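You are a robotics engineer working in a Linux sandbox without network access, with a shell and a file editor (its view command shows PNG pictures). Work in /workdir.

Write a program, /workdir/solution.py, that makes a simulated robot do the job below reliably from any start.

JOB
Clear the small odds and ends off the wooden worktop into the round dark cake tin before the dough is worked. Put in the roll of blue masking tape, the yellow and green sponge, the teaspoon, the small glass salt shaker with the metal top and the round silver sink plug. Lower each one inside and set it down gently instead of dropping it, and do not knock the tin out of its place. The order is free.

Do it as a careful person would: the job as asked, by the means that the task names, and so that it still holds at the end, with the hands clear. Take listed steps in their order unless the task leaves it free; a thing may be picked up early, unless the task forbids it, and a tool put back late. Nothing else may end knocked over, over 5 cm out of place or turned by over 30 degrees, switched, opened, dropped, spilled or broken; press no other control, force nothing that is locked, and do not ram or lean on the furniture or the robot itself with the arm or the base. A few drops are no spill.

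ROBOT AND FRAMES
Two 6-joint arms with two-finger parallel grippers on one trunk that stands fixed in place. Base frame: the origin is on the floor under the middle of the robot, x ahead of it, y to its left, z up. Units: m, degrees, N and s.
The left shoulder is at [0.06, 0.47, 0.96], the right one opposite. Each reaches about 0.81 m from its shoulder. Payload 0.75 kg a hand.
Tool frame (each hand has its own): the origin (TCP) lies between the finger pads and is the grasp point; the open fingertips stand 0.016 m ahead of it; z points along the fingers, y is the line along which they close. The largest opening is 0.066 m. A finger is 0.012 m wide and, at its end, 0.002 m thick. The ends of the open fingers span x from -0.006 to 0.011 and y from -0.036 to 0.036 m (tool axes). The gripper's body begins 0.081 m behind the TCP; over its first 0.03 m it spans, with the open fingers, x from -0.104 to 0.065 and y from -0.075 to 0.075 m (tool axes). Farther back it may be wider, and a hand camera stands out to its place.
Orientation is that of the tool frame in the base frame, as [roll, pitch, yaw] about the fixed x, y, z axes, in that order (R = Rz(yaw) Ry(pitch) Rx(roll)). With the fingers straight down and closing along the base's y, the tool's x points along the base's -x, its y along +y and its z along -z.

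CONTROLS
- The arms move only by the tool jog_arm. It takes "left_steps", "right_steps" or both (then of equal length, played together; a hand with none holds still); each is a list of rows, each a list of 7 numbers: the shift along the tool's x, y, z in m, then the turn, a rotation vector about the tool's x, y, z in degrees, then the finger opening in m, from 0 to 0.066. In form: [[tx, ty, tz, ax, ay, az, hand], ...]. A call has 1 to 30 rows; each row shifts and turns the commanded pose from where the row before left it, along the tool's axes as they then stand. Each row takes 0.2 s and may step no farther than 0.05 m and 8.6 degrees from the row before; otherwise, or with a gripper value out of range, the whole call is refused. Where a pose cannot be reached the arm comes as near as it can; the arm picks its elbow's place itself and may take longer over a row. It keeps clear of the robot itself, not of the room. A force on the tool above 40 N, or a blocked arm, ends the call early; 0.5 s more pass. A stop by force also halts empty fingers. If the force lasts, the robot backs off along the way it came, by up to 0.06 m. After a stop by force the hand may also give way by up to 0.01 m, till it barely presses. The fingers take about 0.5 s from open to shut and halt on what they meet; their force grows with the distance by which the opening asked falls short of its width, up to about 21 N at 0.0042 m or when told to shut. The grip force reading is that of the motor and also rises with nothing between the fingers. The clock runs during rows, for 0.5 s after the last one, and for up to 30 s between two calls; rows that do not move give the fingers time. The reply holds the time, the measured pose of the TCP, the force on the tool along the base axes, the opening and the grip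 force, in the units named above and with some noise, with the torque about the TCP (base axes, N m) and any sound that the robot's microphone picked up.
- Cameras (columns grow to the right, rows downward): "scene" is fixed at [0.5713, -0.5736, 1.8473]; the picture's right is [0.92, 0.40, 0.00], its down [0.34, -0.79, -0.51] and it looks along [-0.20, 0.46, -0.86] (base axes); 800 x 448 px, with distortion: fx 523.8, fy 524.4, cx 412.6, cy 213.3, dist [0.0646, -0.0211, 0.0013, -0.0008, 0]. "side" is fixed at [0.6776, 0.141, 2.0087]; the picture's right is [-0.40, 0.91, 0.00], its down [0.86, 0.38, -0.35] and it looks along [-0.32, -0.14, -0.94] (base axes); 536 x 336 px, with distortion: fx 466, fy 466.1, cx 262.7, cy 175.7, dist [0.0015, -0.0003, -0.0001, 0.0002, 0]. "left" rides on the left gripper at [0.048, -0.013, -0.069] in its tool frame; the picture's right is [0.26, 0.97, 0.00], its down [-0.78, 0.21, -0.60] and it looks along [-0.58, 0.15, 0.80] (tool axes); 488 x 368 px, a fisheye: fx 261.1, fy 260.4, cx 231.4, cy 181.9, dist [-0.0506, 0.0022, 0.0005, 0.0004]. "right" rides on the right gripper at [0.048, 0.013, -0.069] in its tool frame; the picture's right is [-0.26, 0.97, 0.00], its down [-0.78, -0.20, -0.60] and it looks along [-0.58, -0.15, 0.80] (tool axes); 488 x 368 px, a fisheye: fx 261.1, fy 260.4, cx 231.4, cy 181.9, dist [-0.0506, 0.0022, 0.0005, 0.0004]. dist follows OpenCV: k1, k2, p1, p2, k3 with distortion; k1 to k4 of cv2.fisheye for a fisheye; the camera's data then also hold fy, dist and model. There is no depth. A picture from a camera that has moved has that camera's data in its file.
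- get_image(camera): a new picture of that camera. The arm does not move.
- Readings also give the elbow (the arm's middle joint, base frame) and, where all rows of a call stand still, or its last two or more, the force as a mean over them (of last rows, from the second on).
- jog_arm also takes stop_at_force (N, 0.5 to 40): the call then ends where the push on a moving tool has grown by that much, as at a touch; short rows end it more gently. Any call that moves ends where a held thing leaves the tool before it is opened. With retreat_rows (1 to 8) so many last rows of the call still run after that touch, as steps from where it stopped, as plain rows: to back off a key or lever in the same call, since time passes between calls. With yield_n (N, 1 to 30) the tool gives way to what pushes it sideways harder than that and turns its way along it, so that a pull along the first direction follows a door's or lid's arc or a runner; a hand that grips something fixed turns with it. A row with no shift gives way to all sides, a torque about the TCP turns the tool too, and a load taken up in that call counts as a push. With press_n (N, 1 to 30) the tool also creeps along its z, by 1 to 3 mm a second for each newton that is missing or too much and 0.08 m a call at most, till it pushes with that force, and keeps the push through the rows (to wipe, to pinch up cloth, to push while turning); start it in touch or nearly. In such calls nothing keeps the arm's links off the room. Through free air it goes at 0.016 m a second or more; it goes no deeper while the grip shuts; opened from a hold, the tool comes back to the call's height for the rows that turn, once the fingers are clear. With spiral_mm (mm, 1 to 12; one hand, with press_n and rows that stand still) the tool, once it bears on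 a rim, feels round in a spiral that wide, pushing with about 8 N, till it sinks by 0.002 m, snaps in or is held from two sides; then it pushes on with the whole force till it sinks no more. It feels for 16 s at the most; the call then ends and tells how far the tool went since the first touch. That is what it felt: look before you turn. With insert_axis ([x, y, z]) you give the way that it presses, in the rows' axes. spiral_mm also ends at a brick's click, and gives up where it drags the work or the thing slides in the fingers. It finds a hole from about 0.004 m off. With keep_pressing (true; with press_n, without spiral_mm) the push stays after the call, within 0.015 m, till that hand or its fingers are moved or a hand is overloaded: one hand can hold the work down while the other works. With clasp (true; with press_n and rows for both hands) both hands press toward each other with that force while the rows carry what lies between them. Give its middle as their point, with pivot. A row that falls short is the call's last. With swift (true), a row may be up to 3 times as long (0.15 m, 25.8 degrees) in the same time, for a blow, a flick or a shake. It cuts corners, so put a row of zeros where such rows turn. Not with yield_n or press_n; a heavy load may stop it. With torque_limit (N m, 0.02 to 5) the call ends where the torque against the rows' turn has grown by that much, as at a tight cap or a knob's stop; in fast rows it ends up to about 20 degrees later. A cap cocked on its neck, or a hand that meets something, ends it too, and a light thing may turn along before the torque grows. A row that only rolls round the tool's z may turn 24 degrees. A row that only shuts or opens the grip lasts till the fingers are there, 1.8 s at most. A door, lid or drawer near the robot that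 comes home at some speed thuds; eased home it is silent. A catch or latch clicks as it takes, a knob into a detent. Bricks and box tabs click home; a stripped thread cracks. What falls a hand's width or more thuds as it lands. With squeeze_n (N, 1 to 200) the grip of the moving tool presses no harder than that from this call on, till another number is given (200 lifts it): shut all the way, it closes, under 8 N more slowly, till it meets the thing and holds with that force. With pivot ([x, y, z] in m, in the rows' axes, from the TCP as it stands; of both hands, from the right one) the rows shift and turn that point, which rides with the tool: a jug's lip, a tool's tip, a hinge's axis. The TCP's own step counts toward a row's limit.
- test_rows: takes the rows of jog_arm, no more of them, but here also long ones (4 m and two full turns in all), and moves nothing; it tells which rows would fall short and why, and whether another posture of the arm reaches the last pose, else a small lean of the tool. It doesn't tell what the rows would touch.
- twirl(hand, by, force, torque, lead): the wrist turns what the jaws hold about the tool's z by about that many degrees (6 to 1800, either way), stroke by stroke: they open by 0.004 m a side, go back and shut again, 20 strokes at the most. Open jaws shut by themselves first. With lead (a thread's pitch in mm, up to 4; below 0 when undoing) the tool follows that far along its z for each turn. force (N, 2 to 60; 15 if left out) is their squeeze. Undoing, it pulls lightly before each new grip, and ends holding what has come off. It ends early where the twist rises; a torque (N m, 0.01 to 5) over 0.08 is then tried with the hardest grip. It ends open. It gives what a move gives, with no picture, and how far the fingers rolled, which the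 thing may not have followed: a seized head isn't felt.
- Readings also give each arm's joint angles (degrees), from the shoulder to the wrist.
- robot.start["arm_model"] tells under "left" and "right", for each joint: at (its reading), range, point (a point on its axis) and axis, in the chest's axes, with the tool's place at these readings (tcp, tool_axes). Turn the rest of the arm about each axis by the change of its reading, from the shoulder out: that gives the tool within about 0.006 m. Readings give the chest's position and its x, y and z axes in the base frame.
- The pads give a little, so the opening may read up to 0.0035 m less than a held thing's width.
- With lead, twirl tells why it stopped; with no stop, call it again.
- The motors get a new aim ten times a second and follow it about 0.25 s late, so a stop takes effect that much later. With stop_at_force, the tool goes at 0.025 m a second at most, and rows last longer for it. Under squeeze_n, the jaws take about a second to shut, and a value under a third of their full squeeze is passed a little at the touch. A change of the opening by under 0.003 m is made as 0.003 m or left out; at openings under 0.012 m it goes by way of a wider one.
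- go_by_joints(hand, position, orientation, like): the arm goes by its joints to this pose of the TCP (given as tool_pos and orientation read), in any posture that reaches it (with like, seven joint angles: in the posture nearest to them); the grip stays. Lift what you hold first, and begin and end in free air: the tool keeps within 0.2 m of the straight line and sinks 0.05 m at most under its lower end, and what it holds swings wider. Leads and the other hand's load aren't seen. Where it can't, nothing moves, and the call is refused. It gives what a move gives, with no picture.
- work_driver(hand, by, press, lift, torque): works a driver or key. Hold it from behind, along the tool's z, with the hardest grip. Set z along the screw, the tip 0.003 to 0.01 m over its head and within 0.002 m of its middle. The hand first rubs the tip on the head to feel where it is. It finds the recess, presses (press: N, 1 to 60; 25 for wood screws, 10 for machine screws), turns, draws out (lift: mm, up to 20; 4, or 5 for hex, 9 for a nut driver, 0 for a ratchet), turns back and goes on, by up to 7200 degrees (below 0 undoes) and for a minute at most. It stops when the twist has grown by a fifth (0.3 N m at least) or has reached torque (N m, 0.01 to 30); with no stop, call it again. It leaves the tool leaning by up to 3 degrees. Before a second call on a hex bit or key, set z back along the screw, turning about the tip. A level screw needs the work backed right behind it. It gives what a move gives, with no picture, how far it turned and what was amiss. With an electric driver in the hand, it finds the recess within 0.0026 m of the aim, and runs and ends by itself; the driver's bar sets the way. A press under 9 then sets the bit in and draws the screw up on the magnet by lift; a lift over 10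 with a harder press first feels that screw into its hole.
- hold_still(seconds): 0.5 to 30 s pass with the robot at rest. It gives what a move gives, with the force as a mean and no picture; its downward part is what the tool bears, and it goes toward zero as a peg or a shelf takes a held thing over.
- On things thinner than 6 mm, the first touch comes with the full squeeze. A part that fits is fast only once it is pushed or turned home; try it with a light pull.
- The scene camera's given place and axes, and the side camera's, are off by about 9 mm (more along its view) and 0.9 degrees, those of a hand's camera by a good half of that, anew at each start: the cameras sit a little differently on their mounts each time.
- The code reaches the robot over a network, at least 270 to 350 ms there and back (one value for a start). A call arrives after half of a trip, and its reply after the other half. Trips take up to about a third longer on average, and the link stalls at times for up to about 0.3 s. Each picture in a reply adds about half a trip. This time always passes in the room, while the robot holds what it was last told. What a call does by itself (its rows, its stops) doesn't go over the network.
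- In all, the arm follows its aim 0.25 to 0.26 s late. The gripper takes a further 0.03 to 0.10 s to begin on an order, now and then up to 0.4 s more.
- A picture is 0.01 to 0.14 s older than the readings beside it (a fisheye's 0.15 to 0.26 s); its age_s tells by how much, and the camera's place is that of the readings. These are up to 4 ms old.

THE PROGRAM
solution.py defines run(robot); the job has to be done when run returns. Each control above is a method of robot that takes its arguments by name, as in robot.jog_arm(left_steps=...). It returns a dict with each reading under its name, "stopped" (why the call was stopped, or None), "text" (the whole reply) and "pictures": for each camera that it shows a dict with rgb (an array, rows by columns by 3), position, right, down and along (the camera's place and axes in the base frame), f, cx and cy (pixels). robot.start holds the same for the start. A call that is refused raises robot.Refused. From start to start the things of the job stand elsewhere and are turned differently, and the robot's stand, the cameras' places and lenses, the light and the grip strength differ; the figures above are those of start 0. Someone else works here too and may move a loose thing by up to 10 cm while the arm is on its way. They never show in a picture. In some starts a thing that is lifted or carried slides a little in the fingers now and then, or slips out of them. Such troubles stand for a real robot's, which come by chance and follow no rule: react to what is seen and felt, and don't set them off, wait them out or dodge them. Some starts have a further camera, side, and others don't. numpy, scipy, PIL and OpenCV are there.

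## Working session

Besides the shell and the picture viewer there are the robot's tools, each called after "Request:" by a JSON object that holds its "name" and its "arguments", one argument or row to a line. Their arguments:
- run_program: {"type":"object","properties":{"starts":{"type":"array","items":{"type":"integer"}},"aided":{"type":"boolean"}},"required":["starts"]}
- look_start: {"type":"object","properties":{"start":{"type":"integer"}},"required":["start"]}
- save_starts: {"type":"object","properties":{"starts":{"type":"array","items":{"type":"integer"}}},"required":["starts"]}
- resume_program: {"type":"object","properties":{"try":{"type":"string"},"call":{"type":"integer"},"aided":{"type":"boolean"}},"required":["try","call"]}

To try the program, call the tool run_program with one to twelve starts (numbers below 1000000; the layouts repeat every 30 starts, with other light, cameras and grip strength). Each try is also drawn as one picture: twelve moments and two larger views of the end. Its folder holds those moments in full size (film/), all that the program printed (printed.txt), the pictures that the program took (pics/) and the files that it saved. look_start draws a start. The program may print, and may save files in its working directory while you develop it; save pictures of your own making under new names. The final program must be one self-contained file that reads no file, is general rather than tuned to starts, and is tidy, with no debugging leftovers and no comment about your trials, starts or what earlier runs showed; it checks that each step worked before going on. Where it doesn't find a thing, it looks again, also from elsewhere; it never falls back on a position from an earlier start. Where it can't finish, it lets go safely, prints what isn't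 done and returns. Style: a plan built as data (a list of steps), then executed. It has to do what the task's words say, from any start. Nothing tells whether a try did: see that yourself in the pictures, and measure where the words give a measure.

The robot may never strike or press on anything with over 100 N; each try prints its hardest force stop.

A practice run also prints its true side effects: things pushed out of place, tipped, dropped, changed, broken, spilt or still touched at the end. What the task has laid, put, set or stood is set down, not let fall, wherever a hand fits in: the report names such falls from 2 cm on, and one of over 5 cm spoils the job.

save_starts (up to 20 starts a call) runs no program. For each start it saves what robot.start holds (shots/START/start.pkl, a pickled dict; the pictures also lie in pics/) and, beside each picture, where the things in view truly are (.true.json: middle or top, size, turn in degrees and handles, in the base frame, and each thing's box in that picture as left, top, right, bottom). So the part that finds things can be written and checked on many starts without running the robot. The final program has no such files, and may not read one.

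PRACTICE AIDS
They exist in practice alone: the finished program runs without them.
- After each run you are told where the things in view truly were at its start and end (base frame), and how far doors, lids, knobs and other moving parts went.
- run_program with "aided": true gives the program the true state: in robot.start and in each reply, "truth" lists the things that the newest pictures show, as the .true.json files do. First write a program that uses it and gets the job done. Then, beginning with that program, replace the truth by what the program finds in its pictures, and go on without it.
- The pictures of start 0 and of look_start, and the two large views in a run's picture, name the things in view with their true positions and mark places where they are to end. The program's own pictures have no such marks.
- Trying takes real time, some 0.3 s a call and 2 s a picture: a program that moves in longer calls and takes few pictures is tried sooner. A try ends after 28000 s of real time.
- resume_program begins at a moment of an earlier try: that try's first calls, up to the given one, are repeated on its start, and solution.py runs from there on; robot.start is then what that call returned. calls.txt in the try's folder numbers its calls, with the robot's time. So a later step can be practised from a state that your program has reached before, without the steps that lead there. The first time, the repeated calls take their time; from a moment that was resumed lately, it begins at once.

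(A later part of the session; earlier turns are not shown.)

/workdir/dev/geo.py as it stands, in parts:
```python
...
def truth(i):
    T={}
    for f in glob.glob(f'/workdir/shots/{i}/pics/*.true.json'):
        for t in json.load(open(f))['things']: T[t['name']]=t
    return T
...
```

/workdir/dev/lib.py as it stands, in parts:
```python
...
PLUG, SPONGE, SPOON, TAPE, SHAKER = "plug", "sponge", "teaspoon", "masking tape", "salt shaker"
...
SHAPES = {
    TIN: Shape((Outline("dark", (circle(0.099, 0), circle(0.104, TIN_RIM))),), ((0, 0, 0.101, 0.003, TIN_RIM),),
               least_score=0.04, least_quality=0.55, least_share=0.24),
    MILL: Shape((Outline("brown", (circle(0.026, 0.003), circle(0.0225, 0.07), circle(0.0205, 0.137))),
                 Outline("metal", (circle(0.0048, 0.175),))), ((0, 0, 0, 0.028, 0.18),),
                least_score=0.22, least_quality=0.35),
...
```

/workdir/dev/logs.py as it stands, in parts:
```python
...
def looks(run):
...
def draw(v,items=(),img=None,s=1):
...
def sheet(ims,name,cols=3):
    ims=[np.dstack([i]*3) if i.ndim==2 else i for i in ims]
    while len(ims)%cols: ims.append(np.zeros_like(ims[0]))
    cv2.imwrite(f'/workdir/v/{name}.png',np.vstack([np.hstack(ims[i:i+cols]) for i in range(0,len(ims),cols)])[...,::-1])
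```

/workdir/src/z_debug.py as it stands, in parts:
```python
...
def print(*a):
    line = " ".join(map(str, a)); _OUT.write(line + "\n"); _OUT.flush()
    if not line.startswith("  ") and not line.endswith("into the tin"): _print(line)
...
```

```bash
cd /workdir; cat src/f_job.py src/z_debug.py
```

```text
# ---------------------------------------------------------------- the job

LOOKOUT_ROWS = ((0.29, (0.14, 0.26, 0.38, 0.5)), (0.36, (0.17, 0.31, 0.44, 0.56)), (0.23, (0.11, 0.24, 0.37, 0.53)))
LOOKOUT_Z = 1.16
PARKED = (0.29, 0.5)
LEAST_SUPPORT = 0.3
ATTEMPTS = 7


class Job:
    def __init__(self, robot):
        self.robot = robot
        self.hands = {side: Hand(robot, side) for side in SHOULDERS}
        self.poses = {}
        self.packed = set()
        self.surveys = 0
        self.carried = None

    def solids(self, *but):
        return solids_of({name: pose for name, pose in self.poses.items() if name not in but})

    def note(self, name, pose):
        """Take a new pose of a thing. What lies in the tin goes along with it."""
        if name == TIN:
            for inside in self.packed:
                self.poses[inside] = self.poses[inside] + np.r_[(pose - self.poses[TIN])[:3], 0]
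        self.poses[name] = np.array(pose)

    # -- looking

    def go_to_lookout(self, hand, x, outward):
        position = np.array([x, np.copysign(outward, SHOULDERS[hand.side][1]), LOOKOUT_Z])
        if np.linalg.norm(hand.position - position) > 0.02:
            hand.travel(position, attitude(0, 0), self.solids(), 0.02)

    def survey(self):
        """Look over the worktop with all cameras, each time from other places, and note what lies on it."""
        x, row = LOOKOUT_ROWS[self.surveys % len(LOOKOUT_ROWS)]
        self.surveys += 1
        views = []
        for hand in sorted(self.hands.values(), key=lambda hand: abs(hand.position[1])):
            for outward in row:
                self.go_to_lookout(hand, x, outward)
                views.append(hand.look())
        views += [View(self.robot.get_image(camera=camera)["pictures"][camera])
                  for camera in self.robot.start["pictures"] if camera not in self.hands]
        best_views = self.interpret(views)
        if [hand for hand in self.hands.values() if not hand.aligned and self.align(hand, best_views)]:
            self.interpret(views)

    def interpret(self, views):
        """Note each thing where most sightings agree. Returns the view that shows each one best."""
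        views, best_views = list(views), {}
        for name in (TIN, MILL, TAPE, SPONGE, PLUG, SPOON, SHAKER):
            if name in self.packed:
                continue
            found = {}
            for index, view in enumerate(views):
                if view.side:
                    region = WORKSPACE[0], around(view.origin, 0.25)[1]
                    found[index] = find(view, name, region, self.hands[view.side].tilt, 0.01)
                else:
                    found[index] = find(view, name, WORKSPACE, np.zeros(3), 0.0)
            weights = {index: sighting.share ** 2 * (1 if views[index].side else 0.3)
                       for index, sighting in found.items() if sighting}
            groups = [[i for i in weights if apart(found[i].pose, found[index].pose) < 0.045] for index in weights]
            group = max(groups, key=lambda group: sum(map(weights.get, group)), default=[])
            if sum(map(weights.get, group)) < LEAST_SUPPORT:
                if name in ORDER:
                    self.poses.pop(name, None)
                continue
            best = max(group, key=weights.get)
            middle = np.average([found[i].pose[:2] for i in group], axis=0, weights=[weights[i] ** 2 for i in group])
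            self.note(name, np.r_[middle, TABLE, found[best].pose[3]])
            best_views[name] = views[best]
            for index in group:
                views[index] = views[index].without(placed(SHAPES[name].skin, found[index].pose), found[index].tilt)
        return best_views

    def align(self, hand, best_views):
        """Learn how a hand is tilted, from a far and a near view of one thing. False if none will do."""
        for name in (SHAKER, PLUG, TAPE, SPONGE):
            if name in best_views and best_views[name].side == hand.side:
                position = np.r_[self.poses[name][:2] - [0.02, 0], TABLE + 0.135]
                if joint_room(joints_for(hand.side, position, attitude(0, 0))) > 0:
                    hand.travel(*self.hover(hand, position, attitude(0, 0), 0), self.solids(), 0.025)
                    view = self.sight(hand, name)
                    hand.aligned = view is not None and self.refine(hand, name, [best_views[name], view])
                    self.go_to_lookout(hand, *PARKED)
                    if hand.aligned:
                        break
        return hand.aligned

    def sight(self, hand, name):
        """Find a thing anew near where it was. Returns the fresh view, or None if that does not show it."""
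        view, known = hand.look(), self.poses[name]
        sighting = find(view, name, around(known, 0.13), hand.tilt, 0.02, guess=known)
        if sighting is None:
            return None
        if SHAPES[name].period:
            sighting.pose[3] -= SHAPES[name].period * np.round((sighting.pose[3] - known[3]) / SHAPES[name].period)
        self.note(name, sighting.pose)
        hand.tilt = sighting.tilt
        return view

    def refine(self, hand, name, views):
        """Fit a thing and the hand's tilt to all the views of it; False if they do not agree."""
        shape = SHAPES[name]
        prior = np.r_[self.poses[name][:2], TABLE, self.poses[name][3], hand.tilt]
        spread = np.array([0.015, 0.015, 0.004, 0.15 * bool(shape.period), 0.04, 0.04, 0.01])
        sighting = fit(views, shape, prior, spread, WIDE_REACHES, np.r_[self.poses[name], hand.tilt])
        if sighting.quality < shape.least_quality:
            return False
        self.note(name, sighting.pose)
        hand.tilt = sighting.tilt
        return True

    def check_neighbours(self, view, hand, name):
        """Correct the places of the tall things that show well in a view of a thing."""
        view = view.without(placed(SHAPES[name].skin, self.poses[name]), hand.tilt)
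        for other in {TIN, MILL, SHAKER} & set(self.poses) - self.packed - {name}:
            if apart(self.poses[other], self.poses[name]) < 0.3:
                sighting = find(view, other, around(self.poses[other], 0.11), hand.tilt, 0.0)
                if sighting and sighting.share > (0.25 if apart(sighting.pose, self.poses[other]) < 0.03 else 0.55):
                    self.note(other, sighting.pose)

    # -- picking up

    def grasp_of(self, step):
        pose = self.poses[step.name].copy()
        period = SHAPES[step.name].period
        pose[3] = pose[3] + period * np.round((step.source[3] - pose[3]) / period) if period else step.source[3]
        return pose, *grasp_pose(step.name, pose, step.hold, step.lean)

    def room_to_pick(self, step):
        poses = self.grasp_of(step)[0][None]
        return grasp_room(step.side, step.name, poses, step.hold, step.lean, self.solids(step.name), True)[0][0]

    def hover(self, hand, position, rotation, height):
        """The pose on the way in at a height over a grasp, raised until it keeps well clear."""
        position = position + height * way_in(rotation)
        while hand.room(position, rotation, self.solids()) < 0.03:
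            position = position + 0.01 * UP
        return position, rotation

    def close_in(self, step):
        """Bring the open hand just over the thing, looking as it goes. False if the step no longer suits."""
        name, hand = step.name, self.hands[step.side]
        near = SHAPES[name].height - step.hold[2] + GRIPS[name].depth + 0.012
        least_room = np.clip(self.room_to_pick(step) - 0.003, 0.002, 0.009)
        hand.travel(*self.hover(hand, *self.grasp_of(step)[1:], near + 0.06), self.solids(), 0.025)
        views = [self.sight(hand, name)]
        if views[0] is None:
            raise Setback(f"the {name} is not where it was")
        for _ in range(5):
            self.check_neighbours(views[0], hand, name)
            if self.room_to_pick(step) < least_room or apart(self.poses[name], step.source) > 0.06:
                return False
            _, position, rotation = self.grasp_of(step)
            height = hand.position[2] - position[2]
            goal = position + max(near, height - 0.07) * way_in(rotation)
            if len(views) > 1 and np.linalg.norm(goal - hand.position) < 0.006:
                return True
            if apart(goal, hand.position) > 0.02 + (height - near) * max(np.tan(step.lean), 0):
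                hand.travel(goal, rotation, self.solids(), min(0.015, hand.room(goal, rotation, self.solids())))
            else:
                hand.move(goal, rotation)
            views.append(hand.look())
            if not self.refine(hand, name, views):
                return False
        return False

    def pick_up(self, step):
        name, hand = step.name, self.hands[step.side]
        grip = GRIPS[name]
        pose, position, rotation = self.grasp_of(step)
        hand.opening = grip.opening
        hand.settle(position + (hand.position[2] - position[2] - 0.004) * way_in(rotation), rotation, 0.0012)
        hand.move(position, rotation, speed=0.006, tolerance=0.006)
        hand.set_opening(min(grip.widths[1], grip.opening), 0.007)
        hand.set_opening(0, squeeze_n=grip.squeeze)
        if not grip.widths[0] < hand.width < grip.widths[1]:
            raise Setback(f"the fingers shut to {hand.width * 1000:.1f} mm, not on the {name}")
        hand.load = (placed(SHAPES[name].skin, pose) - position) @ rotation
        self.carried = step, pose
        hand.move(hand.position + 0.03 * UP, speed=0.01)
        self.check_hold(hand, name)

    def check_hold(self, hand, name):
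        if hand.width < GRIPS[name].widths[0]:
            hand.load = self.carried = None
            raise Setback(f"the {name} has left the fingers")

    # -- setting down

    def set_down(self, hand, name, position, deepest):
        """Lower the load until it rests, let go, and rise clear."""
        start = hand.position
        hand.move(np.r_[position[:2], max(start[2] - 0.012, position[2] + 0.02)], speed=0.006)
        touched = hand.lower(position - deepest * UP, position[2])
        self.check_hold(hand, name)
        above = hand.position[2] - position[2]
        if above > 0.015 or not touched:
            hand.move(start, speed=0.006)
            raise Setback(f"the {name} {'met something' if touched else 'met nothing'} at {above * 1000:+.0f} mm")
        print(f"  set down {above * 1000:+.1f} mm from the expected height")
        hand.set_opening(GRIPS[name].release, 0.004)
        hand.load = self.carried = None
        hand.move(start + 0.005 * UP, speed=0.01)
        hand.set_opening(WIDE_OPEN)

    def put_on_worktop(self, step, goal):
        name, hand = step.name, self.hands[step.side]
        position, rotation = grasp_pose(name, goal, step.hold, step.lean)
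        hand.travel(position + 0.04 * UP, rotation, self.solids(name), 0.02)
        self.check_hold(hand, name)
        self.set_down(hand, name, position, 0.015)
        self.note(name, goal)

    def aim_into_tin(self, step):
        """The pose for the held thing in the tin as it now stands, and the hand's pose for that."""
        goals = look_alikes(step.name, step.goal + np.r_[(self.poses[TIN] - step.tin)[:3], 0])
        rooms = grasp_room(step.side, step.name, goals, step.hold, step.lean, tall(self.solids(step.name)), False)[0]
        best = np.argmin(risk(rooms) + 0.05 * (1 - np.cos(goals[:, 3] - step.goal[3])))
        if rooms[best] < 0.001:
            raise Setback(f"no room to lower the {step.name} into the tin")
        return goals[best], *grasp_pose(step.name, goals[best], step.hold, step.lean)

    def put_in_tin(self, step):
        name, hand = step.name, self.hands[step.side]
        views = []
        for height in (0.04, 0.012, 0.012, 0.012, 0.012):
            goal, position, rotation = self.aim_into_tin(step)
            over = position + (TABLE + TIN_RIM + height - goal[2]) * UP
            if len(views) > 1 and np.linalg.norm(over - hand.position) < 0.01:
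                break
            if views and apart(over, hand.position) < 0.03:
                hand.move(over, rotation)
            else:
                hand.travel(over, rotation, self.solids(name), 0.02)
            self.check_hold(hand, name)
            views.append(self.sight(hand, TIN))
            if views[0] is None and len(views) > 1 and views[1] is None:
                raise Setback("the tin is not where it was")
        hand.settle(over - 0.003 * UP, rotation, 0.002)
        missing = 0 if SUPPORTS[name] in {TIN, *self.packed} else SHAPES[SUPPORTS[name]].height
        self.set_down(hand, name, position, 0.016 + missing)
        self.poses[name] = goal
        self.packed.add(name)
        self.measure(hand, name)

    def measure(self, hand, name):
        """Note where the thing just put in has come to lie."""
        view = hand.look()
        if name in (SPONGE, TAPE):
            sighting = find(view, name, around(self.poses[name], 0.03), hand.tilt, 0.0, self.poses[name][2], self.poses[name])
            if sighting:
                self.note(name, sighting.pose)

    # -- the steps

    def execute(self, step):
        print(f"{step.name}: {step.side} hand, {'to a handier place' if step.tin is None else 'into the tin'}")
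        self.go_to_lookout(self.hands["left" if step.side == "right" else "right"], *PARKED)
        if self.close_in(step):
            self.pick_up(step)
            if step.tin is None:
                self.put_on_worktop(step, step.goal)
            else:
                self.put_in_tin(step)

    def let_go(self):
        """Put back what is carried, and bring the hands up with open fingers."""
        if self.carried:
            self.put_on_worktop(*self.carried)
        for hand in self.hands.values():
            if hand.opening < WIDE_OPEN or hand.position[2] < TABLE + 0.1:
                hand.set_opening(min(hand.width + 0.012, WIDE_OPEN), 0.004)
                hand.move(hand.position + 0.08 * UP, tolerance=0.1)
                hand.set_opening(WIDE_OPEN)

    def run(self):
        self.survey()
        feet = np.vstack([placed(SHAPES[name].skin, pose)[:, :2] for name, pose in self.poses.items()])
        worktop = feet.min(0), feet.max(0)
        tries = dict.fromkeys(ORDER, 0)
        while plan := [step for step in make_plan(self.poses, self.packed, worktop) if tries[step.name] < ATTEMPTS]:
            tries[plan[0].name] += 1
            try:
                self.execute(plan[0])
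            except Setback as setback:
                print(f"{plan[0].name}: {setback}")
                self.let_go()
                self.survey()
        for hand in self.hands.values():
            self.go_to_lookout(hand, *PARKED)
        left = [name for name in ORDER if name not in self.packed]
        print("Not done: " + ", ".join(left) if left else "All five things are in the tin.")


def run(robot):
    Job(robot).run()


import pickle as _pk, time as _tm, traceback as _tb
_LOG = []
_OUT = open("full.txt", "w"); _print = print
def print(*a):
    line = " ".join(map(str, a)); _OUT.write(line + "\n"); _OUT.flush()
    if not line.startswith("  ") and not line.endswith("into the tin"): _print(line)
class _Spy:
    def __init__(s, r): s.r = r; s.start = r.start; s.Refused = r.Refused; s.truth = {}; s.t = 0; s.see(r.start)
    def see(s, rep):
        for t in rep.get("truth") or []: s.truth[t["name"]] = t
        s.t = rep.get("time", s.t)
    def jog_arm(s, **k):
        rep = s.r.jog_arm(**k); s.see(rep); h = "left" if "left_steps" in k else "right"
        o = {a: b for a, b in k.items() if not a.endswith("steps")}
        _LOG.append(("jog", k, {a: b for a, b in rep.items() if a != "pictures"}))
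        extra = [l for l in rep["text"].split("\n") if any(w in l for w in ("sound", "heard", "short", "reach"))]
        if _VERBOSE or rep["stopped"] or extra:
            _OUT.write(f"      [{s.t:.0f}s {h[0]} {len(k[h + '_steps'])}r {o or ''} {rep[h + '_tool_pos']} w{rep[h + '_gripper_width'] * 1e3:.1f} g{rep[h + '_gripper_force']} F{rep[h + '_ft_force']} {rep['stopped'] or ''} {extra or ''}]\n")
        if (rep["stopped"] and "stop_at_force" not in k) or extra: _print("   !!", f"{s.t:.0f}s", rep["stopped"], extra)
        return rep
    def get_image(s, **k):
        rep = s.r.get_image(**k); s.see(rep)
        if k["camera"] not in SHOULDERS: _LOG.append(("fixed", rep["pictures"][k["camera"]], dict(s.truth)))
        return rep
    def __getattr__(s, n): return getattr(s.r, n)
_VERBOSE = True
def _err(job, name):
    t = job.robot.truth.get(name)
    if t is None or name not in job.poses: return "-"
    p = job.poses[name].copy()
    if name == SPOON: p[:2] -= 0.012 * np.array([np.cos(p[3]), np.sin(p[3])])
    return f"{name[-6:]} {((p[:2] - t['centre'][:2]) * 1e3).round().astype(int)} z{(p[2] - TABLE) * 1e3:.1f}"
def _wrap(cls, n, after):
    f = getattr(cls, n)
    def g(self, *a, **k):
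        r = f(self, *a, **k); after(self, r, *a); return r
    setattr(cls, n, g)
_wrap(Job, "interpret", lambda j, r, v: print("   survey", " | ".join(_err(j, n) for n in SHAPES), {n[-4:]: p.round(3).tolist() for n, p in j.poses.items()} if not j.robot.truth else ""))
_wrap(Job, "measure", lambda j, r, h, n: print("   measure", _err(j, n), f"q{_Q[0]:.2f}", "true", (j.robot.truth.get(n) or {}).get("centre")))
_wrap(Job, "sight", lambda j, r, h, n: print("   sight", r is not None, _err(j, n), np.degrees(h.tilt).round(1), f"q{_Q[0]:.2f}"))
_wrap(Job, "refine", lambda j, r, h, n, v: print("   refine", r, _err(j, n), np.degrees(h.tilt).round(1), f"q{_Q[0]:.2f}"))
_wrap(Job, "check_neighbours", lambda j, r, v, h, n: print("   nb", " | ".join(_err(j, o) for o in (TIN, MILL, SHAKER) if o in j.poses and apart(j.poses[o], j.poses[n]) < 0.25)))
_exec = Job.execute
def _execute(j, s):
    print(f"   step lean {np.degrees(s.lean):.0f} hold {np.round(s.hold, 3).tolist()} room {j.room_to_pick(s) * 1e3:.0f} from {s.source.round(3).tolist()} to {s.goal.round(3).tolist()}"); _exec(j, s)
Job.execute = _execute
def _keep(h, v): _LOG.append(("look", h.side, v.picture, v.origin, v.axes, v.pivot, h.rotation, h.width, h.load, h.tilt, dict(h.robot.truth), {n: p.copy() for n, p in _JOB[0].poses.items()}, set(_JOB[0].packed)))
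_wrap(Hand, "look", _keep)
_Q, _JOB, _fit, _find = [0], [None], fit, find
def fit(*a, **k):
    r = _fit(*a, **k); _Q[0] = r.quality; return r
def find(*a, **k):
    r = _find(*a, **k); _Q[0] = r.quality if r else 0; return r
def run(robot):
    t0 = _tm.process_time(); _JOB[0] = Job(_Spy(robot))
    try: _JOB[0].run()
    except Exception: print(_tb.format_exc())
    finally:
        print("cpu", round(_tm.process_time() - t0), "robot", _JOB[0].robot.t); _pk.dump(_LOG, open("log.pkl", "wb"))
```

```bash
cd /workdir; cat src/build.sh; cat dev/logs.py dev/u7.py; ls runs/010_start2 runs/010_start2/film | head -40; ls runs/010_start2/pics | wc -l; grep -v '^      \[' runs/010_start2/full.txt | cut -c1-220 | head -150
```

```text
#!/bin/bash
cd /workdir/src
cat a_shapes.py b_arm.py c_vision.py d_hand.py e_plan.py f_job.py > ../dev/lib.py
if [ "$1" = final ]; then cp ../dev/lib.py ../solution.py; else cat ../dev/lib.py ${1:-z_debug.py} $2 > ../solution.py; fi
python -m py_compile ../solution.py; rm -rf ../__pycache__
import sys,pickle,glob,time
sys.path.insert(0,'/workdir/dev')
from lib import *
import lib
def looks(run):
    out=[]
    for e in pickle.load(open(f'/workdir/runs/{run}/log.pkl','rb')):
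        if e[0]=='look':
            _,side,pic,origin,axes,pivot,rot,width,load,tilt,truth,poses,packed=e[:13]
            v=View(pic,origin,axes,pivot,side)
            for body in [*np.split(finger_points(width),2),*([] if load is None else [load])]: v=v.without(pivot+body@rot.T)
            v.side,v.rot,v.width,v.load,v.tilt,v.truth,v.poses,v.packed=side,rot,width,load,tilt,truth,poses,packed
            out.append(v)
    return out
def tpose(v,name):
    t=v.truth[name];c=np.array(t['centre'])
    if name==SPONGE:
        k=np.array(t['corners']);d=k[1]-k[0];d2=k[2]-k[1];d=d if np.hypot(*d[:2])>np.hypot(*d2[:2]) else d2;yaw=np.arctan2(d[1],d[0])
    else: yaw=np.radians(t['yaw'])
    p=np.r_[c[:2],TABLE,yaw]
    if name==SPOON: p[:2]+=.012*np.array([np.cos(yaw),np.sin(yaw)])
    return p
def draw(v,items=(),img=None,s=1):
    im=(v.picture['rgb'] if img is None else img).copy()
    im=cv2.resize(im,None,fx=s,fy=s,interpolation=cv2.INTER_CUBIC)
    c,_=cv2.findContours(cv2.resize(v.hidden,None,fx=s,fy=s,interpolation=cv2.INTER_NEAREST),cv2.RETR_LIST,cv2.CHAIN_APPROX_NONE);cv2.drawContours(im,c,-1,(255,0,255),1)
    for outlines,state,col in items:
        for o in outlines:
            p,_=trace(v,o,state)
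            for x,y in (pixels_of(v,p,state)+.5)*s-.5: cv2.circle(im,(int(round(x)),int(round(y))),1,col,-1)
    return im
def sheet(ims,name,cols=3):
    ims=[np.dstack([i]*3) if i.ndim==2 else i for i in ims]
    while len(ims)%cols: ims.append(np.zeros_like(ims[0]))
    cv2.imwrite(f'/workdir/v/{name}.png',np.vstack([np.hstack(ims[i:i+cols]) for i in range(0,len(ims),cols)])[...,::-1])
from t12 import *
class R: pass
for i in map(int,sys.argv[1:]):
    r=R();r.start=geo.start(i);j=Job(r);j.poses=tw(i);t0=time.time()
    feet=np.vstack([placed(SHAPES[n].skin,p) for n,p in j.poses.items()])[:,:2];wt=feet.min(0),feet.max(0)
    out=[]
    for m in make_plan(j.poses,j.packed,wt):
        pk=j.room_to_pick(m)
        pt=grasp_room(m.side,m.name,m.goal[None],m.hold,m.lean,tall(j.solids(m.name)),False)[0].item()
        out.append(f'{m.name[-4:]} {m.side[0]}{np.degrees(m.lean):3.0f} {pk*1e3:2.0f}/{pt*1e3:2.0f}'+('' if m.tin is not None else f' ->{m.goal[:2].round(2)}'))
        j.poses[m.name]=m.goal
    P=j.poses;g=lambda a,b:-4*np.log(pair_costs(a,P[a][None],b,P[b][None]).item())
    wall=[(TIN_INSIDE-(np.linalg.norm(footprint(n,P[n][None])[0]-P[TIN][:2],axis=-1)+footprint(n,P[n][None])[1]).max())*1e3 for n in ORDER]
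    print(i,' | '.join(out),'gap',np.round([g(SPONGE,o) for o in (PLUG,SPOON,TAPE,SHAKER)]+[g(SHAKER,o) for o in (PLUG,SPOON,TAPE)]).astype(int),'wall',np.round(wall).astype(int),round(time.time()-t0,1),flush=True)
runs/010_start2:
calls.txt
film
film.png
full.txt
log.pkl
pics
printed.txt
solution.py

runs/010_start2/film:
00_0s.png
01_23s.png
02_50s.png
03_113s.png
04_159s.png
05_211s.png
06_269s.png
07_335s.png
08_401s.png
09_541s.png
10_644s.png
11_792s.png
214
   survey ke tin [-13   1] z0.0 | t mill [ 2 12] z0.0 | g tape [-11  -9] z0.0 | sponge [-9 14] z0.0 | plug [-2  1] z0.0 | shaker [-7  1] z0.0 | aspoon [-14  -4] z0.0 
   sight True shaker [-1  6] z-2.3 [ 0.1 -0.2 -0. ] q0.84
   refine True shaker [1 7] z-0.0 [ 1.  -2.7  0.1] q0.80
   sight True plug [-5  4] z-1.8 [-0.2 -0.2 -0. ] q0.95
   refine True plug [-9  7] z-3.7 [ 1.   1.5 -0.2] q0.94
   survey ke tin [-14   3] z0.0 | t mill [-3 12] z0.0 | g tape [ 0 -5] z0.0 | sponge [-17  20] z0.0 | plug [-10   6] z0.0 | shaker [2 6] z0.0 | aspoon [-2  2] z0.0 
   step lean -15 hold [0.0, 0.0, 0.021, 0.0] room 49 from [0.262, -0.333, 0.9, 3.403] to [0.343, -0.051, 0.904, 3.665]
plug: right hand, into the tin
   sight True plug [-8  3] z-2.5 [ 1.   1.4 -0.2] q1.00
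   nb t mill [-3 12] z0.0
   refine True plug [-2  0] z-2.2 [-0.  -1.3 -0.2] q1.00
   nb t mill [-3 12] z0.0
   sight True ke tin [ 0 -4] z-0.0 [ 0.3 -0.8 -0.2] q0.93
   sight True ke tin [ 1 -5] z-0.4 [ 0.4 -0.9 -0.2] q0.95
  set down -1.2 mm from the expected height
   measure plug [ 1 -1] z3.6 q0.95 true [0.357, -0.058, 0.917]
   step lean 0 hold [-0.013, 0.0, 0.021, 3.142] room 34 from [0.372, -0.277, 0.9, 3.512] to [0.308, -0.119, 0.904, 5.498]
sponge: right hand, into the tin
   sight True sponge [1 2] z-1.6 [-0.1 -0.8 -0.2] q1.00
   nb ke tin [ 1 -5] z-0.4 | t mill [-3 12] z0.0
   refine True sponge [ 0 -2] z-0.1 [-1.9 -0.5 -0.4] q0.93
   nb ke tin [ 1 -5] z-0.4 | t mill [-3 12] z0.0
   sight True ke tin [-5 -1] z-1.2 [-1.7 -0.6 -0.4] q0.81
   sight True ke tin [-4  0] z-0.6 [-1.6 -1.  -0.4] q0.65
  set down +1.0 mm from the expected height
   measure sponge [-2 -3] z8.4 q1.00 true [0.282, -0.109, 0.92]
   step lean 30 hold [-0.012, 0.0, 0.01, 0.0] room 16 from [0.388, 0.218, 0.9, 3.032] to [0.283, -0.104, 0.934, 4.974]
teaspoon: left hand, into the tin
   sight True aspoon [-4  3] z2.2 [ 1.  -3.   0.1] q0.72
   nb shaker [2 6] z0.0
   refine True aspoon [-4  2] z5.3 [ 0.5 -2.1  0.1] q0.71
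   nb shaker [2 6] z0.0
   refine True aspoon [-1  2] z8.4 [ 0.7 -1.6  0.1] q0.67
   nb shaker [2 6] z0.0
   refine True aspoon [-1  2] z8.3 [ 0.6 -1.7  0.1] q0.69
   nb shaker [2 6] z0.0
teaspoon: the left hand ended 338 mm short (held up)
  set down +3.4 mm from the expected height
   survey ke tin [-7 -6] z0.0 | t mill [8 4] z0.0 | g tape [-6 -1] z0.0 | sponge [-5 -9] z9.0 | plug [-7 -2] z4.0 | shaker [ 3 -8] z0.0 | aspoon [ 0 -8] z0.0 
   step lean 30 hold [-0.012, 0.0, 0.01, 0.0] room 16 from [0.388, 0.21, 0.9, 3.016] to [0.28, -0.11, 0.935, 4.974]
teaspoon: left hand, into the tin
   sight True aspoon [-5  2] z2.9 [ 0.4 -2.2  0.1] q0.81
   nb shaker [ 3 -8] z0.0
   refine True aspoon [-4  2] z5.3 [ 0.2 -2.1  0.2] q0.61
   nb shaker [ 3 -8] z0.0
teaspoon: the left hand ended 343 mm short (held up)
  set down +0.2 mm from the expected height
   survey ke tin [-8  1] z0.0 | t mill [ 2 14] z0.0 | g tape [-5 -3] z0.0 | sponge [-6 -2] z9.0 | plug [-8  5] z4.0 | shaker [-13   6] z0.0 | aspoon [-6  3] z0.0 
   step lean 25 hold [-0.012, 0.0, 0.01, 0.0] room 18 from [0.383, 0.22, 0.9, 3.006] to [0.279, -0.103, 0.935, 4.974]
teaspoon: left hand, into the tin
   sight True aspoon [-8  1] z0.6 [ 0.3 -2.1  0.1] q0.67
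   nb shaker [-13   6] z0.0
   refine True aspoon [-6  3] z3.1 [ 1.9 -2.2  0.1] q0.60
   nb shaker [-13   6] z0.0
   sight True ke tin [-5 15] z0.8 [ 1.7 -2.3  0.1] q0.74
   sight False ke tin [-5 15] z0.8 [ 1.7 -2.3  0.1] q0.00
  set down +0.6 mm from the expected height
   measure aspoon [ 5 -1] z35.8 q0.00 true [0.274, -0.077, 0.938]
   step lean -20 hold [0.0, -0.047, 0.016, 0.0] room 72 from [0.302, 0.319, 0.9, 3.142] to [0.282, -0.079, 0.942, 2.618]
masking tape: left hand, into the tin
   sight True g tape [-1  1] z-4.0 [ 1.6 -2.4  0.1] q1.00
   nb shaker [-13   6] z0.0
   refine False g tape [-88 -16] z-4.0 [ 1.6 -2.4  0.1] q0.03
   step lean -20 hold [0.0, -0.047, 0.016, 0.0] room 68 from [0.306, 0.323, 0.896, 3.142] to [0.282, -0.079, 0.942, 2.618]
masking tape: left hand, into the tin
   sight True g tape [-2  6] z-4.5 [ 1.7 -2.3  0.1] q1.01
   nb shaker [-13   6] z0.0
   step lean -20 hold [0.0, -0.047, 0.016, 0.0] room 68 from [0.392, 0.345, 0.895, 3.403] to [0.282, -0.079, 0.942, 2.618]
masking tape: left hand, into the tin
   sight True g tape [0 2] z-4.1 [ 2.  -2.3  0.1] q1.00
   nb shaker [-13   6] z0.0
   refine True g tape [1 6] z-5.4 [ 4.1 -2.5  0.1] q0.98
   nb shaker [-13   6] z0.0
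   sight True ke tin [ 1 15] z-0.4 [ 4.1 -2.4  0.1] q0.65
   sight True ke tin [ 1 14] z-0.4 [ 4.1 -2.3  0.1] q0.65
masking tape: the masking tape met something at +27 mm
  set down +5.0 mm from the expected height
   survey ke tin [-10  -3] z0.0 | t mill [ 3 10] z0.0 | g tape [-4 10] z0.0 | sponge [-7 -7] z9.0 | plug [-10   1] z4.0 | shaker [-8  4] z0.0 | aspoon [  0 -19] z35.0 
   step lean -25 hold [0.0, -0.047, 0.016, 0.0] room 37 from [0.389, 0.352, 0.9, 3.142] to [0.277, -0.097, 0.941, 2.356]
masking tape: left hand, into the tin
   sight True g tape [2 3] z-4.6 [ 4.  -2.4  0.1] q1.00
   nb shaker [-8  4] z0.0
   refine True g tape [1 5] z-5.4 [ 4.8 -1.8  0.1] q0.97
   nb shaker [-8  4] z0.0
   sight True ke tin [-1 20] z-2.7 [ 4.8 -1.8  0.1] q0.94
   sight True ke tin [ 3 18] z-5.2 [ 4.6 -1.7  0.1] q0.98
masking tape: the masking tape met something at +35 mm
  set down -1.8 mm from the expected height
   survey ke tin [-7 -5] z0.0 | t mill [10  5] z0.0 | g tape [0 7] z0.0 | sponge [-4 -9] z9.0 | plug [-7 -1] z4.0 | shaker [ 0 10] z0.0 | aspoon [  3 -21] z35.0 
   step lean -25 hold [0.0, -0.047, 0.016, 0.0] room 39 from [0.386, 0.35, 0.9, 3.142] to [0.28, -0.099, 0.941, 2.356]
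masking tape: left hand, into the tin
   sight True g tape [2 3] z-5.1 [ 4.2 -1.9  0.1] q1.02
   nb shaker [ 0 10] z0.0
   refine True g tape [2 5] z-5.4 [ 4.8 -2.   0.2] q0.95
   nb shaker [ 0 10] z0.0
   sight True ke tin [-1 19] z-1.7 [ 4.8 -1.9  0.2] q0.92
   sight True ke tin [ 2 17] z-4.3 [ 4.4 -1.9  0.1] q0.91
  set down -6.5 mm from the expected height
   measure g tape [ 5 13] z37.0 q0.63 true [0.285, -0.081, 0.949]
   step lean 50 hold [0.0, 0.0, 0.069, 0.0] room 29 from [0.383, 0.128, 0.9, 5.76] to [0.369, -0.107, 0.9, 5.76]
salt shaker: left hand, into the tin
   sight True shaker [-13  29] z-0.2 [ 4.5 -1.9  0.2] q0.73
   nb ke tin [ 2 17] z-4.3 | shaker [-13  29] z-0.2
   refine False shaker [-13  29] z-0.2 [ 4.5 -1.9  0.2] q0.26
   step lean 50 hold [0.0, 0.0, 0.069, 0.0] room 68 from [0.37, 0.147, 0.9, 6.021] to [0.369, -0.107, 0.9, 5.76]
salt shaker: left hand, into the tin
   sight True shaker [-16  31] z-0.9 [ 4.4 -1.8  0.1] q0.74
   nb ke tin [ 2 17] z-4.3 | shaker [-16  31] z-0.9
   refine False shaker [-16  31] z-0.9 [ 4.4 -1.8  0.1] q0.19
   step lean 50 hold [0.0, 0.0, 0.069, 0.0] room 69 from [0.367, 0.149, 0.899, 6.021] to [0.369, -0.107, 0.9, 5.76]
salt shaker: left hand, into the tin
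   sight True shaker [-18  32] z-1.1 [ 4.4 -1.6  0.1] q0.72
   nb ke tin [ 2 17] z-4.3 | shaker [-18  32] z-1.1
   refine False shaker [-18  32] z-1.1 [ 4.4 -1.6  0.1] q0.19
   step lean 50 hold [0.0, 0.0, 0.069, 0.0] room 69 from [0.365, 0.15, 0.899, 6.021] to [0.369, -0.107, 0.9, 5.76]
salt shaker: left hand, into the tin
   sight True shaker [-21  32] z0.0 [ 4.4 -1.4  0.2] q0.72
   nb ke tin [ 2 17] z-4.3 | shaker [-21  32] z0.0
   refine False shaker [-21  32] z0.0 [ 4.4 -1.4  0.2] q0.20
   step lean 50 hold [0.0, 0.0, 0.069, 0.0] room 29 from [0.362, 0.15, 0.9, 5.76] to [0.369, -0.107, 0.9, 5.76]
salt shaker: left hand, into the tin
   sight True shaker [-22  36] z-0.1 [ 4.5 -1.4  0.2] q0.66
   nb ke tin [ 2 17] z-4.3 | shaker [-22  36] z-0.1
   refine False shaker [-22  36] z-0.1 [ 4.5 -1.4  0.2] q0.08
   step lean 50 hold [0.0, 0.0, 0.069, 0.0] room 70 from [0.361, 0.154, 0.9, 6.021] to [0.369, -0.107, 0.9, 5.76]
salt shaker: left hand, into the tin
   sight True shaker [-22  34] z-0.0 [ 4.5 -1.2  0.2] q0.71
   nb ke tin [ 2 17] z-4.3 | shaker [-22  34] z-0.0
   refine False shaker [-22  34] z-0.0 [ 4.5 -1.2  0.2] q0.17
   step lean 45 hold [0.0, 0.0, 0.069, 0.0] room 18 from [0.361, 0.152, 0.9, 1.047] to [0.369, -0.107, 0.9, 5.76]
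salt shaker: right hand, into the tin
   sight True shaker [ 7 -2] z1.3 [-1.7 -0.7 -0.4] q0.57
   nb ke tin [ 2 17] z-4.3 | shaker [ 7 -2] z1.3
   refine False shaker [ 7 -2] z1.3 [-1.7 -0.7 -0.4] q0.39
Not done: salt shaker
cpu 132 robot 791.5
```

```bash
cd /workdir; cat > dev/w1.py <<'E'
from logs import *
L=looks('010_start2')
print(len(L))
idx=[i for i,v in enumerate(L) if v.load is None and SHAKER in v.poses and np.linalg.norm(v.pivot[:2]-v.poses[SHAKER][:2])<0.16 and v.pivot[2]<1.12]
print(idx)
ims=[]
for i in idx[-14:][:12]:
    v=L[i]
    ims.append(draw(v,[(SHAPES[SHAKER].outlines,np.r_[v.poses[SHAKER],v.tilt],(0,255,0))]))
sheet(ims[:9],'w1')
print(L[-1].truth[SHAKER])
E
cd dev; python w1.py; grep -n 'short' ../runs/010_start2/full.txt | cut -c1-700 | head
```

```text
93
[8, 20, 21, 22, 23, 32, 33, 42, 43, 79, 80, 81, 82, 83, 84, 85, 86, 87, 88, 89, 90, 91, 92]
{'name': 'salt shaker', 'centre': [0.383, 0.118, 0.944], 'size': [0.042, 0.042, 0.088], 'yaw': 7.0, 'tilt': 0, 'foot_top_z': [0.9, 0.988]}
95:      [216s l 30r  [0.4017, 0.2165, 1.043] w4.7 g32.8 F[-22.5, 13.7, -9.4]  ['left hand out of reach, approached as far as the arm can: row 5 (row 5: joint 5 at its end (1 is at the shoulder); short by 0.018 m and 0.0 degrees)']]
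97:teaspoon: the left hand ended 338 mm short (held up)
107:      [234s l 8r  [0.406, 0.2177, 1.0395] w65.6 g0.0 F[-23.0, 13.3, -9.9]  ['left hand out of reach, approached as far as the arm can: row 5 (row 5: joint 5 at its end (1 is at the shoulder); short by 0.005 m and 0.0 degrees)']]
134:      [306s l 30r  [0.3958, 0.2165, 1.0437] w4.5 g32.9 F[-20.9, 11.4, -9.0]  ['left hand out of reach, approached as far as the arm can: row 5 (row 5: joint 5 at its end (1 is at the shoulder); short by 0.009 m and 0.0 degrees)']]
136:teaspoon: the left hand ended 343 mm short (held up)
145:      [324s l 8r  [0.3987, 0.2206, 1.0386] w66.0 g0.1 F[-17.9, 10.3, -8.0]  ['left hand out of reach, approached as far as the arm can: row 6 (row 6: joint 5 at its end (1 is at the shoulder); short by 0.011 m and 0.0 degrees)']]
```

View /workdir/v/w1.png

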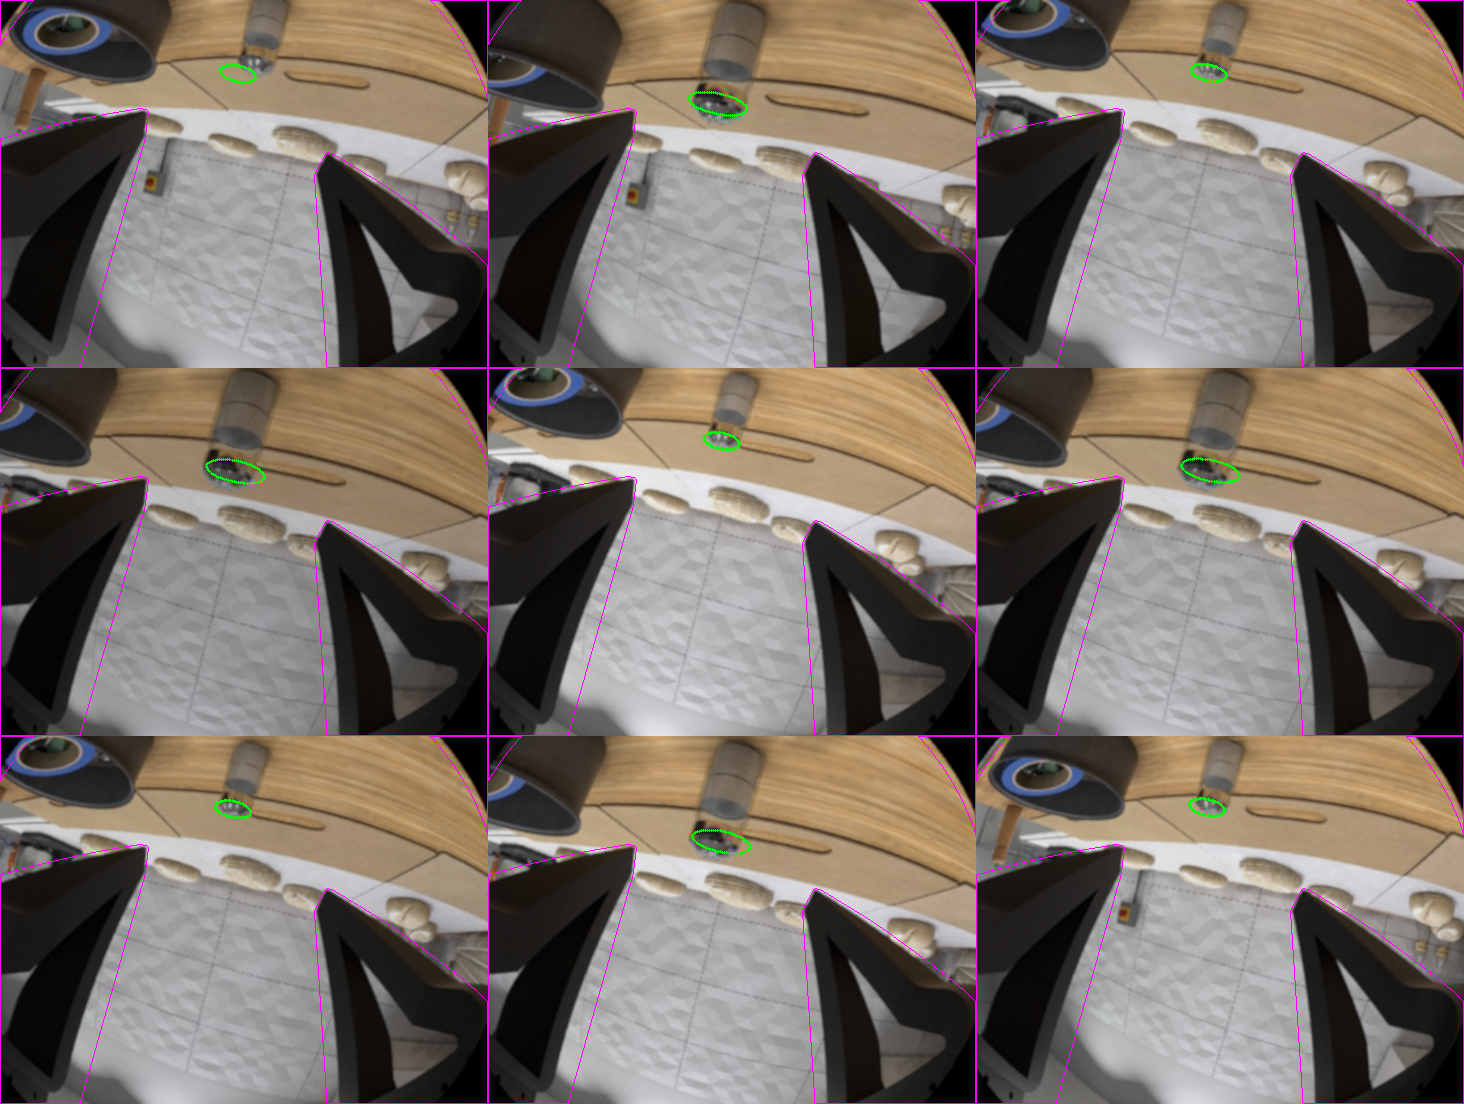

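```bash
cd /workdir; for s in 1 7 3 2; do echo == $s; awk '/^sponge: right hand/{c++} c==1' runs/010_start$s/full.txt | awk '/measure sponge|^sponge: the/{print; exit} {print}' | cut -c1-200 | tail -32; done
```

```text
== 1
sponge: right hand, into the tin
      [699s r 29r  [0.4289, -0.3893, 1.0169] w66.1 g0.1 F[1.5, -0.4, 5.3]  ]
   sight True sponge [0 3] z0.2 [ 0.3 -0.3 -1.3] q1.00
   nb t mill [0 0] z0.0
      [702s r 7r  [0.4274, -0.3956, 0.9599] w66.1 g0.1 F[1.2, 0.6, 6.8]  ]
   refine True sponge [-1  1] z-0.0 [-0.7  0.6 -1.3] q1.00
   nb t mill [0 0] z0.0
      [704s r 2r  [0.4262, -0.3943, 0.9557] w66.1 g0.0 F[14.3, 5.6, 0.8]  ]
      [705s r 2r  [0.4252, -0.3969, 0.9566] w66.1 g0.1 F[13.2, 4.1, -2.4]  ]
      [706s r 2r  [0.4268, -0.3943, 0.9564] w66.1 g0.1 F[-6.2, -1.7, 0.3]  ]
      [709s r 8r  [0.4254, -0.3964, 0.9244] w66.1 g0.1 F[1.1, 0.4, 6.9]  ]
      [710s r 2r  [0.4252, -0.3964, 0.924] w66.1 g0.0 F[1.1, 0.3, 5.5]  ]
      [713s r 3r {'squeeze_n': 8} [0.4247, -0.3966, 0.9232] w48.6 g4.6 F[-3.0, -1.5, 4.9]  ]
      [715s r 5r  [0.4252, -0.3959, 0.9551] w44.1 g6.0 F[2.1, -0.3, -7.1]  ]
      [722s r 30r  [0.4234, -0.1102, 1.0361] w41.2 g6.8 F[-14.5, -14.1, -8.1]  ]
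      [726s r 16r  [0.3695, -0.0172, 1.0384] w41.2 g6.6 F[-17.1, -20.4, -10.2]  ]
   sight True ke tin [-2  1] z-0.5 [-0.9  0.4 -1.3] q1.00
      [728s r 4r  [0.3721, -0.018, 1.0136] w41.2 g6.3 F[18.0, 22.5, 7.9]  ]
   sight True ke tin [-2  1] z-1.1 [-0.9  0.3 -1.3] q0.77
      [730s r 2r  [0.372, -0.0174, 1.0122] w41.2 g6.4 F[9.6, 12.3, 0.6]  ]
      [731s r 2r  [0.3711, -0.0171, 1.0033] w41.2 g6.7 F[-13.9, -17.8, -6.9]  ]
      [732s r 2r  [0.3715, -0.0172, 1.0158] w41.2 g6.5 F[0.2, 2.0, -7.4]  ]
      [734s r 4r  [0.371, -0.0174, 1.0043] w41.2 g6.0 F[18.1, 21.8, 5.1]  ]
      [737s r 30r {'stop_at_force': 3} [0.3697, -0.0171, 0.9809] w41.2 g6.6 F[-6.2, -7.4, -6.1] stopped in row 11 (right hand): the force on the tool changed by as much as was asked; the commanded pos
      [739s r 24r {'stop_at_force': 3} [0.3701, -0.0168, 0.9811] w41.2 g6.6 F[8.3, 9.8, 5.2] stopped in row 3 (right hand): the force on the tool changed by as much as was asked; the commanded pose no
      [741s r 9r  [0.3711, -0.0175, 1.0212] w41.2 g6.6 F[-12.3, -14.0, -8.7]  ]
sponge: the sponge met something at +52 mm
== 7
sponge: right hand, into the tin
      [811s l 7r  [0.2898, 0.5003, 1.1598] w65.9 g0.1 F[12.4, 4.3, 10.5]  ]
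      [816s r 25r  [0.4014, -0.2203, 1.0181] w65.9 g0.1 F[3.1, 3.4, 6.7]  ]
   sight True sponge [0 0] z0.3 [ 0.2 -1.4 -0.7] q1.00
   nb t mill [2 2] z0.0
      [819s r 7r  [0.3995, -0.2282, 0.9582] w65.9 g0.2 F[0.9, 3.8, 6.2]  ]
   refine True sponge [-1 -1] z0.5 [-0.4 -1.2 -0.7] q1.00
   nb t mill [2 2] z0.0
      [821s r 2r  [0.3985, -0.2279, 0.956] w65.9 g0.1 F[14.5, 12.3, 1.3]  ]
      [822s r 2r  [0.3986, -0.2265, 0.9513] w65.9 g0.1 F[-5.2, -4.8, -0.9]  ]
      [823s r 2r  [0.3982, -0.2288, 0.9574] w65.9 g0.0 F[-1.1, 0.4, -8.8]  ]
      [826s r 8r  [0.3985, -0.2267, 0.9238] w65.9 g0.1 F[2.1, 1.5, 4.4]  ]
      [827s r 2r  [0.3983, -0.2268, 0.9235] w65.9 g0.1 F[2.6, 1.8, 4.1]  ]
      [830s r 2r {'squeeze_n': 8} [0.3982, -0.227, 0.9217] w50.3 g4.8 F[3.7, 3.0, 4.5]  ]
      [831s r 5r  [0.3961, -0.2262, 0.9541] w48.8 g5.0 F[-0.1, -0.6, -8.2]  ]
      [837s r 25r  [0.3978, -0.0112, 1.036] w48.8 g4.7 F[-16.8, -25.2, -12.7]  ]
   sight True ke tin [ 0 -4] z-0.1 [-0.3 -1.2 -0.7] q0.80
      [839s r 3r  [0.3989, -0.0119, 1.0158] w48.8 g5.2 F[19.3, 26.7, 9.0]  ]
   sight True ke tin [ 0 -3] z0.1 [-0.2 -1.3 -0.7] q0.79
      [841s r 2r  [0.3992, -0.0125, 1.0066] w48.8 g4.6 F[-3.4, -5.4, 1.1]  ]
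      [842s r 2r  [0.3963, -0.0112, 1.0109] w48.8 g4.8 F[-0.9, -1.1, -8.6]  ]
      [843s r 2r  [0.3998, -0.0118, 1.011] w48.8 g4.8 F[-4.4, -7.3, -0.9]  ]
      [845s r 4r  [0.3983, -0.0132, 1.0005] w48.8 g4.8 F[18.2, 25.5, 7.5]  ]
      [846s r 30r {'stop_at_force': 3} [0.3985, -0.0129, 0.9917] w48.8 g5.0 F[13.4, 18.2, 7.0] stopped in row 5 (right hand): the force on the tool changed by as much as was asked; the commanded pose 
      [848s r 27r {'stop_at_force': 3} [0.397, -0.0139, 0.9887] w48.8 g4.9 F[-12.6, -16.6, -8.0] stopped in row 2 (right hand): the force on the tool changed by as much as was asked; the commanded pos
      [850s r 26r {'stop_at_force': 3} [0.3968, -0.0143, 0.9882] w48.8 g5.1 F[-11.1, -16.0, -8.1] stopped in row 5 (right hand): the force on the tool changed by as much as was asked; the commanded po
      [852s r 7r  [0.402, -0.0114, 1.0216] w48.8 g5.4 F[-17.6, -24.1, -10.4]  ]
sponge: the sponge met something at +58 mm
== 3
== 2
sponge: right hand, into the tin
      [136s r 30r  [0.3917, -0.2257, 1.0217] w65.8 g0.1 F[16.0, 12.0, 2.1]  ]
      [139s r 11r  [0.3876, -0.2697, 1.019] w65.8 g0.1 F[15.1, 10.3, 2.3]  ]
   sight True sponge [1 2] z-1.6 [-0.1 -0.8 -0.2] q1.00
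   nb ke tin [ 1 -5] z-0.4 | t mill [-3 12] z0.0
      [141s r 6r  [0.4043, -0.2906, 0.956] w65.8 g0.1 F[3.2, 3.0, 6.5]  ]
   refine True sponge [ 0 -2] z-0.1 [-1.9 -0.5 -0.4] q0.93
   nb ke tin [ 1 -5] z-0.4 | t mill [-3 12] z0.0
      [143s r 2r  [0.4037, -0.2929, 0.9528] w65.8 g0.1 F[17.2, 8.0, 0.6]  ]
      [145s r 7r  [0.4043, -0.2929, 0.9279] w65.8 g0.2 F[2.7, 1.5, 7.4]  ]
      [146s r 2r  [0.404, -0.293, 0.9275] w65.8 g0.0 F[2.5, 1.5, 6.1]  ]
      [149s r 2r {'squeeze_n': 8} [0.4041, -0.2927, 0.9265] w49.5 g5.3 F[4.0, 2.0, 6.4]  ]
      [151s r 5r  [0.4035, -0.294, 0.9553] w47.9 g5.0 F[-0.6, -0.8, -9.5]  ]
      [157s r 28r  [0.2952, -0.1067, 1.0429] w47.9 g4.7 F[-10.5, -15.4, -9.5]  ]
   sight True ke tin [-5 -1] z-1.2 [-1.7 -0.6 -0.4] q0.81
      [159s r 4r  [0.29, -0.1031, 1.013] w47.9 g5.5 F[3.4, 4.4, 6.6]  ]
   sight True ke tin [-4  0] z-0.6 [-1.6 -1.  -0.4] q0.65
      [161s r 2r  [0.2916, -0.1032, 1.0119] w47.9 g5.1 F[-11.3, -15.2, -8.2]  ]
      [163s r 4r  [0.2914, -0.1019, 1.0001] w47.9 g5.4 F[2.7, 2.5, 7.9]  ]
      [168s r 29r {'stop_at_force': 3} [0.2902, -0.1044, 0.9314] w48.0 g4.7 F[-6.2, -10.3, -4.0] stopped in row 22 (right hand): the force on the tool changed by as much as was asked; the commanded po
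  set down +1.0 mm from the expected height
      [170s r 6r  [0.2896, -0.1054, 0.9346] w66.0 g0.1 F[-7.7, -13.0, -3.0]  ]
      [173s r 12r  [0.2938, -0.1023, 1.025] w66.0 g0.1 F[-0.2, -0.6, -9.1]  ]
      [174s r 2r  [0.294, -0.1018, 1.0257] w66.0 g0.0 F[0.3, 0.2, -9.1]  ]
   measure sponge [-2 -3] z8.4 q1.00 true [0.282, -0.109, 0.92]
```

```bash
cd /workdir; cat > dev/w2.py <<'E'
from logs import *
ims=[]
for r in ['010_start1','010_start7','010_start3','010_start2']:
    L=looks(r)
    idx=[i for i,v in enumerate(L) if SPONGE in v.packed]
    if not idx: print(r,'none'); continue
    i=idx[0]
    j=max(k for k in range(i) if L[k].load is None)
    print(r,i,j,L[j].truth[SPONGE],L[i].truth[SPONGE])
    ims+=[draw(L[j]),draw(L[i-1]),draw(L[i])]
sheet(ims,'w2')
E
cd dev; python w2.py
```

```text
010_start1 none
010_start7 none
010_start3 none
010_start2 19 16 {'name': 'sponge', 'centre': [0.389, -0.297, 0.916], 'corners': [[0.44, -0.313, 0.903], [0.423, -0.256, 0.903], [0.338, -0.281, 0.917], [0.354, -0.338, 0.903]], 'top_z': 0.932} {'name': 'sponge', 'centre': [0.282, -0.109, 0.92], 'corners': [[0.334, -0.124, 0.933], [0.276, -0.055, 0.907], [0.231, -0.094, 0.933], [0.288, -0.162, 0.921]], 'top_z': 0.936}
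```

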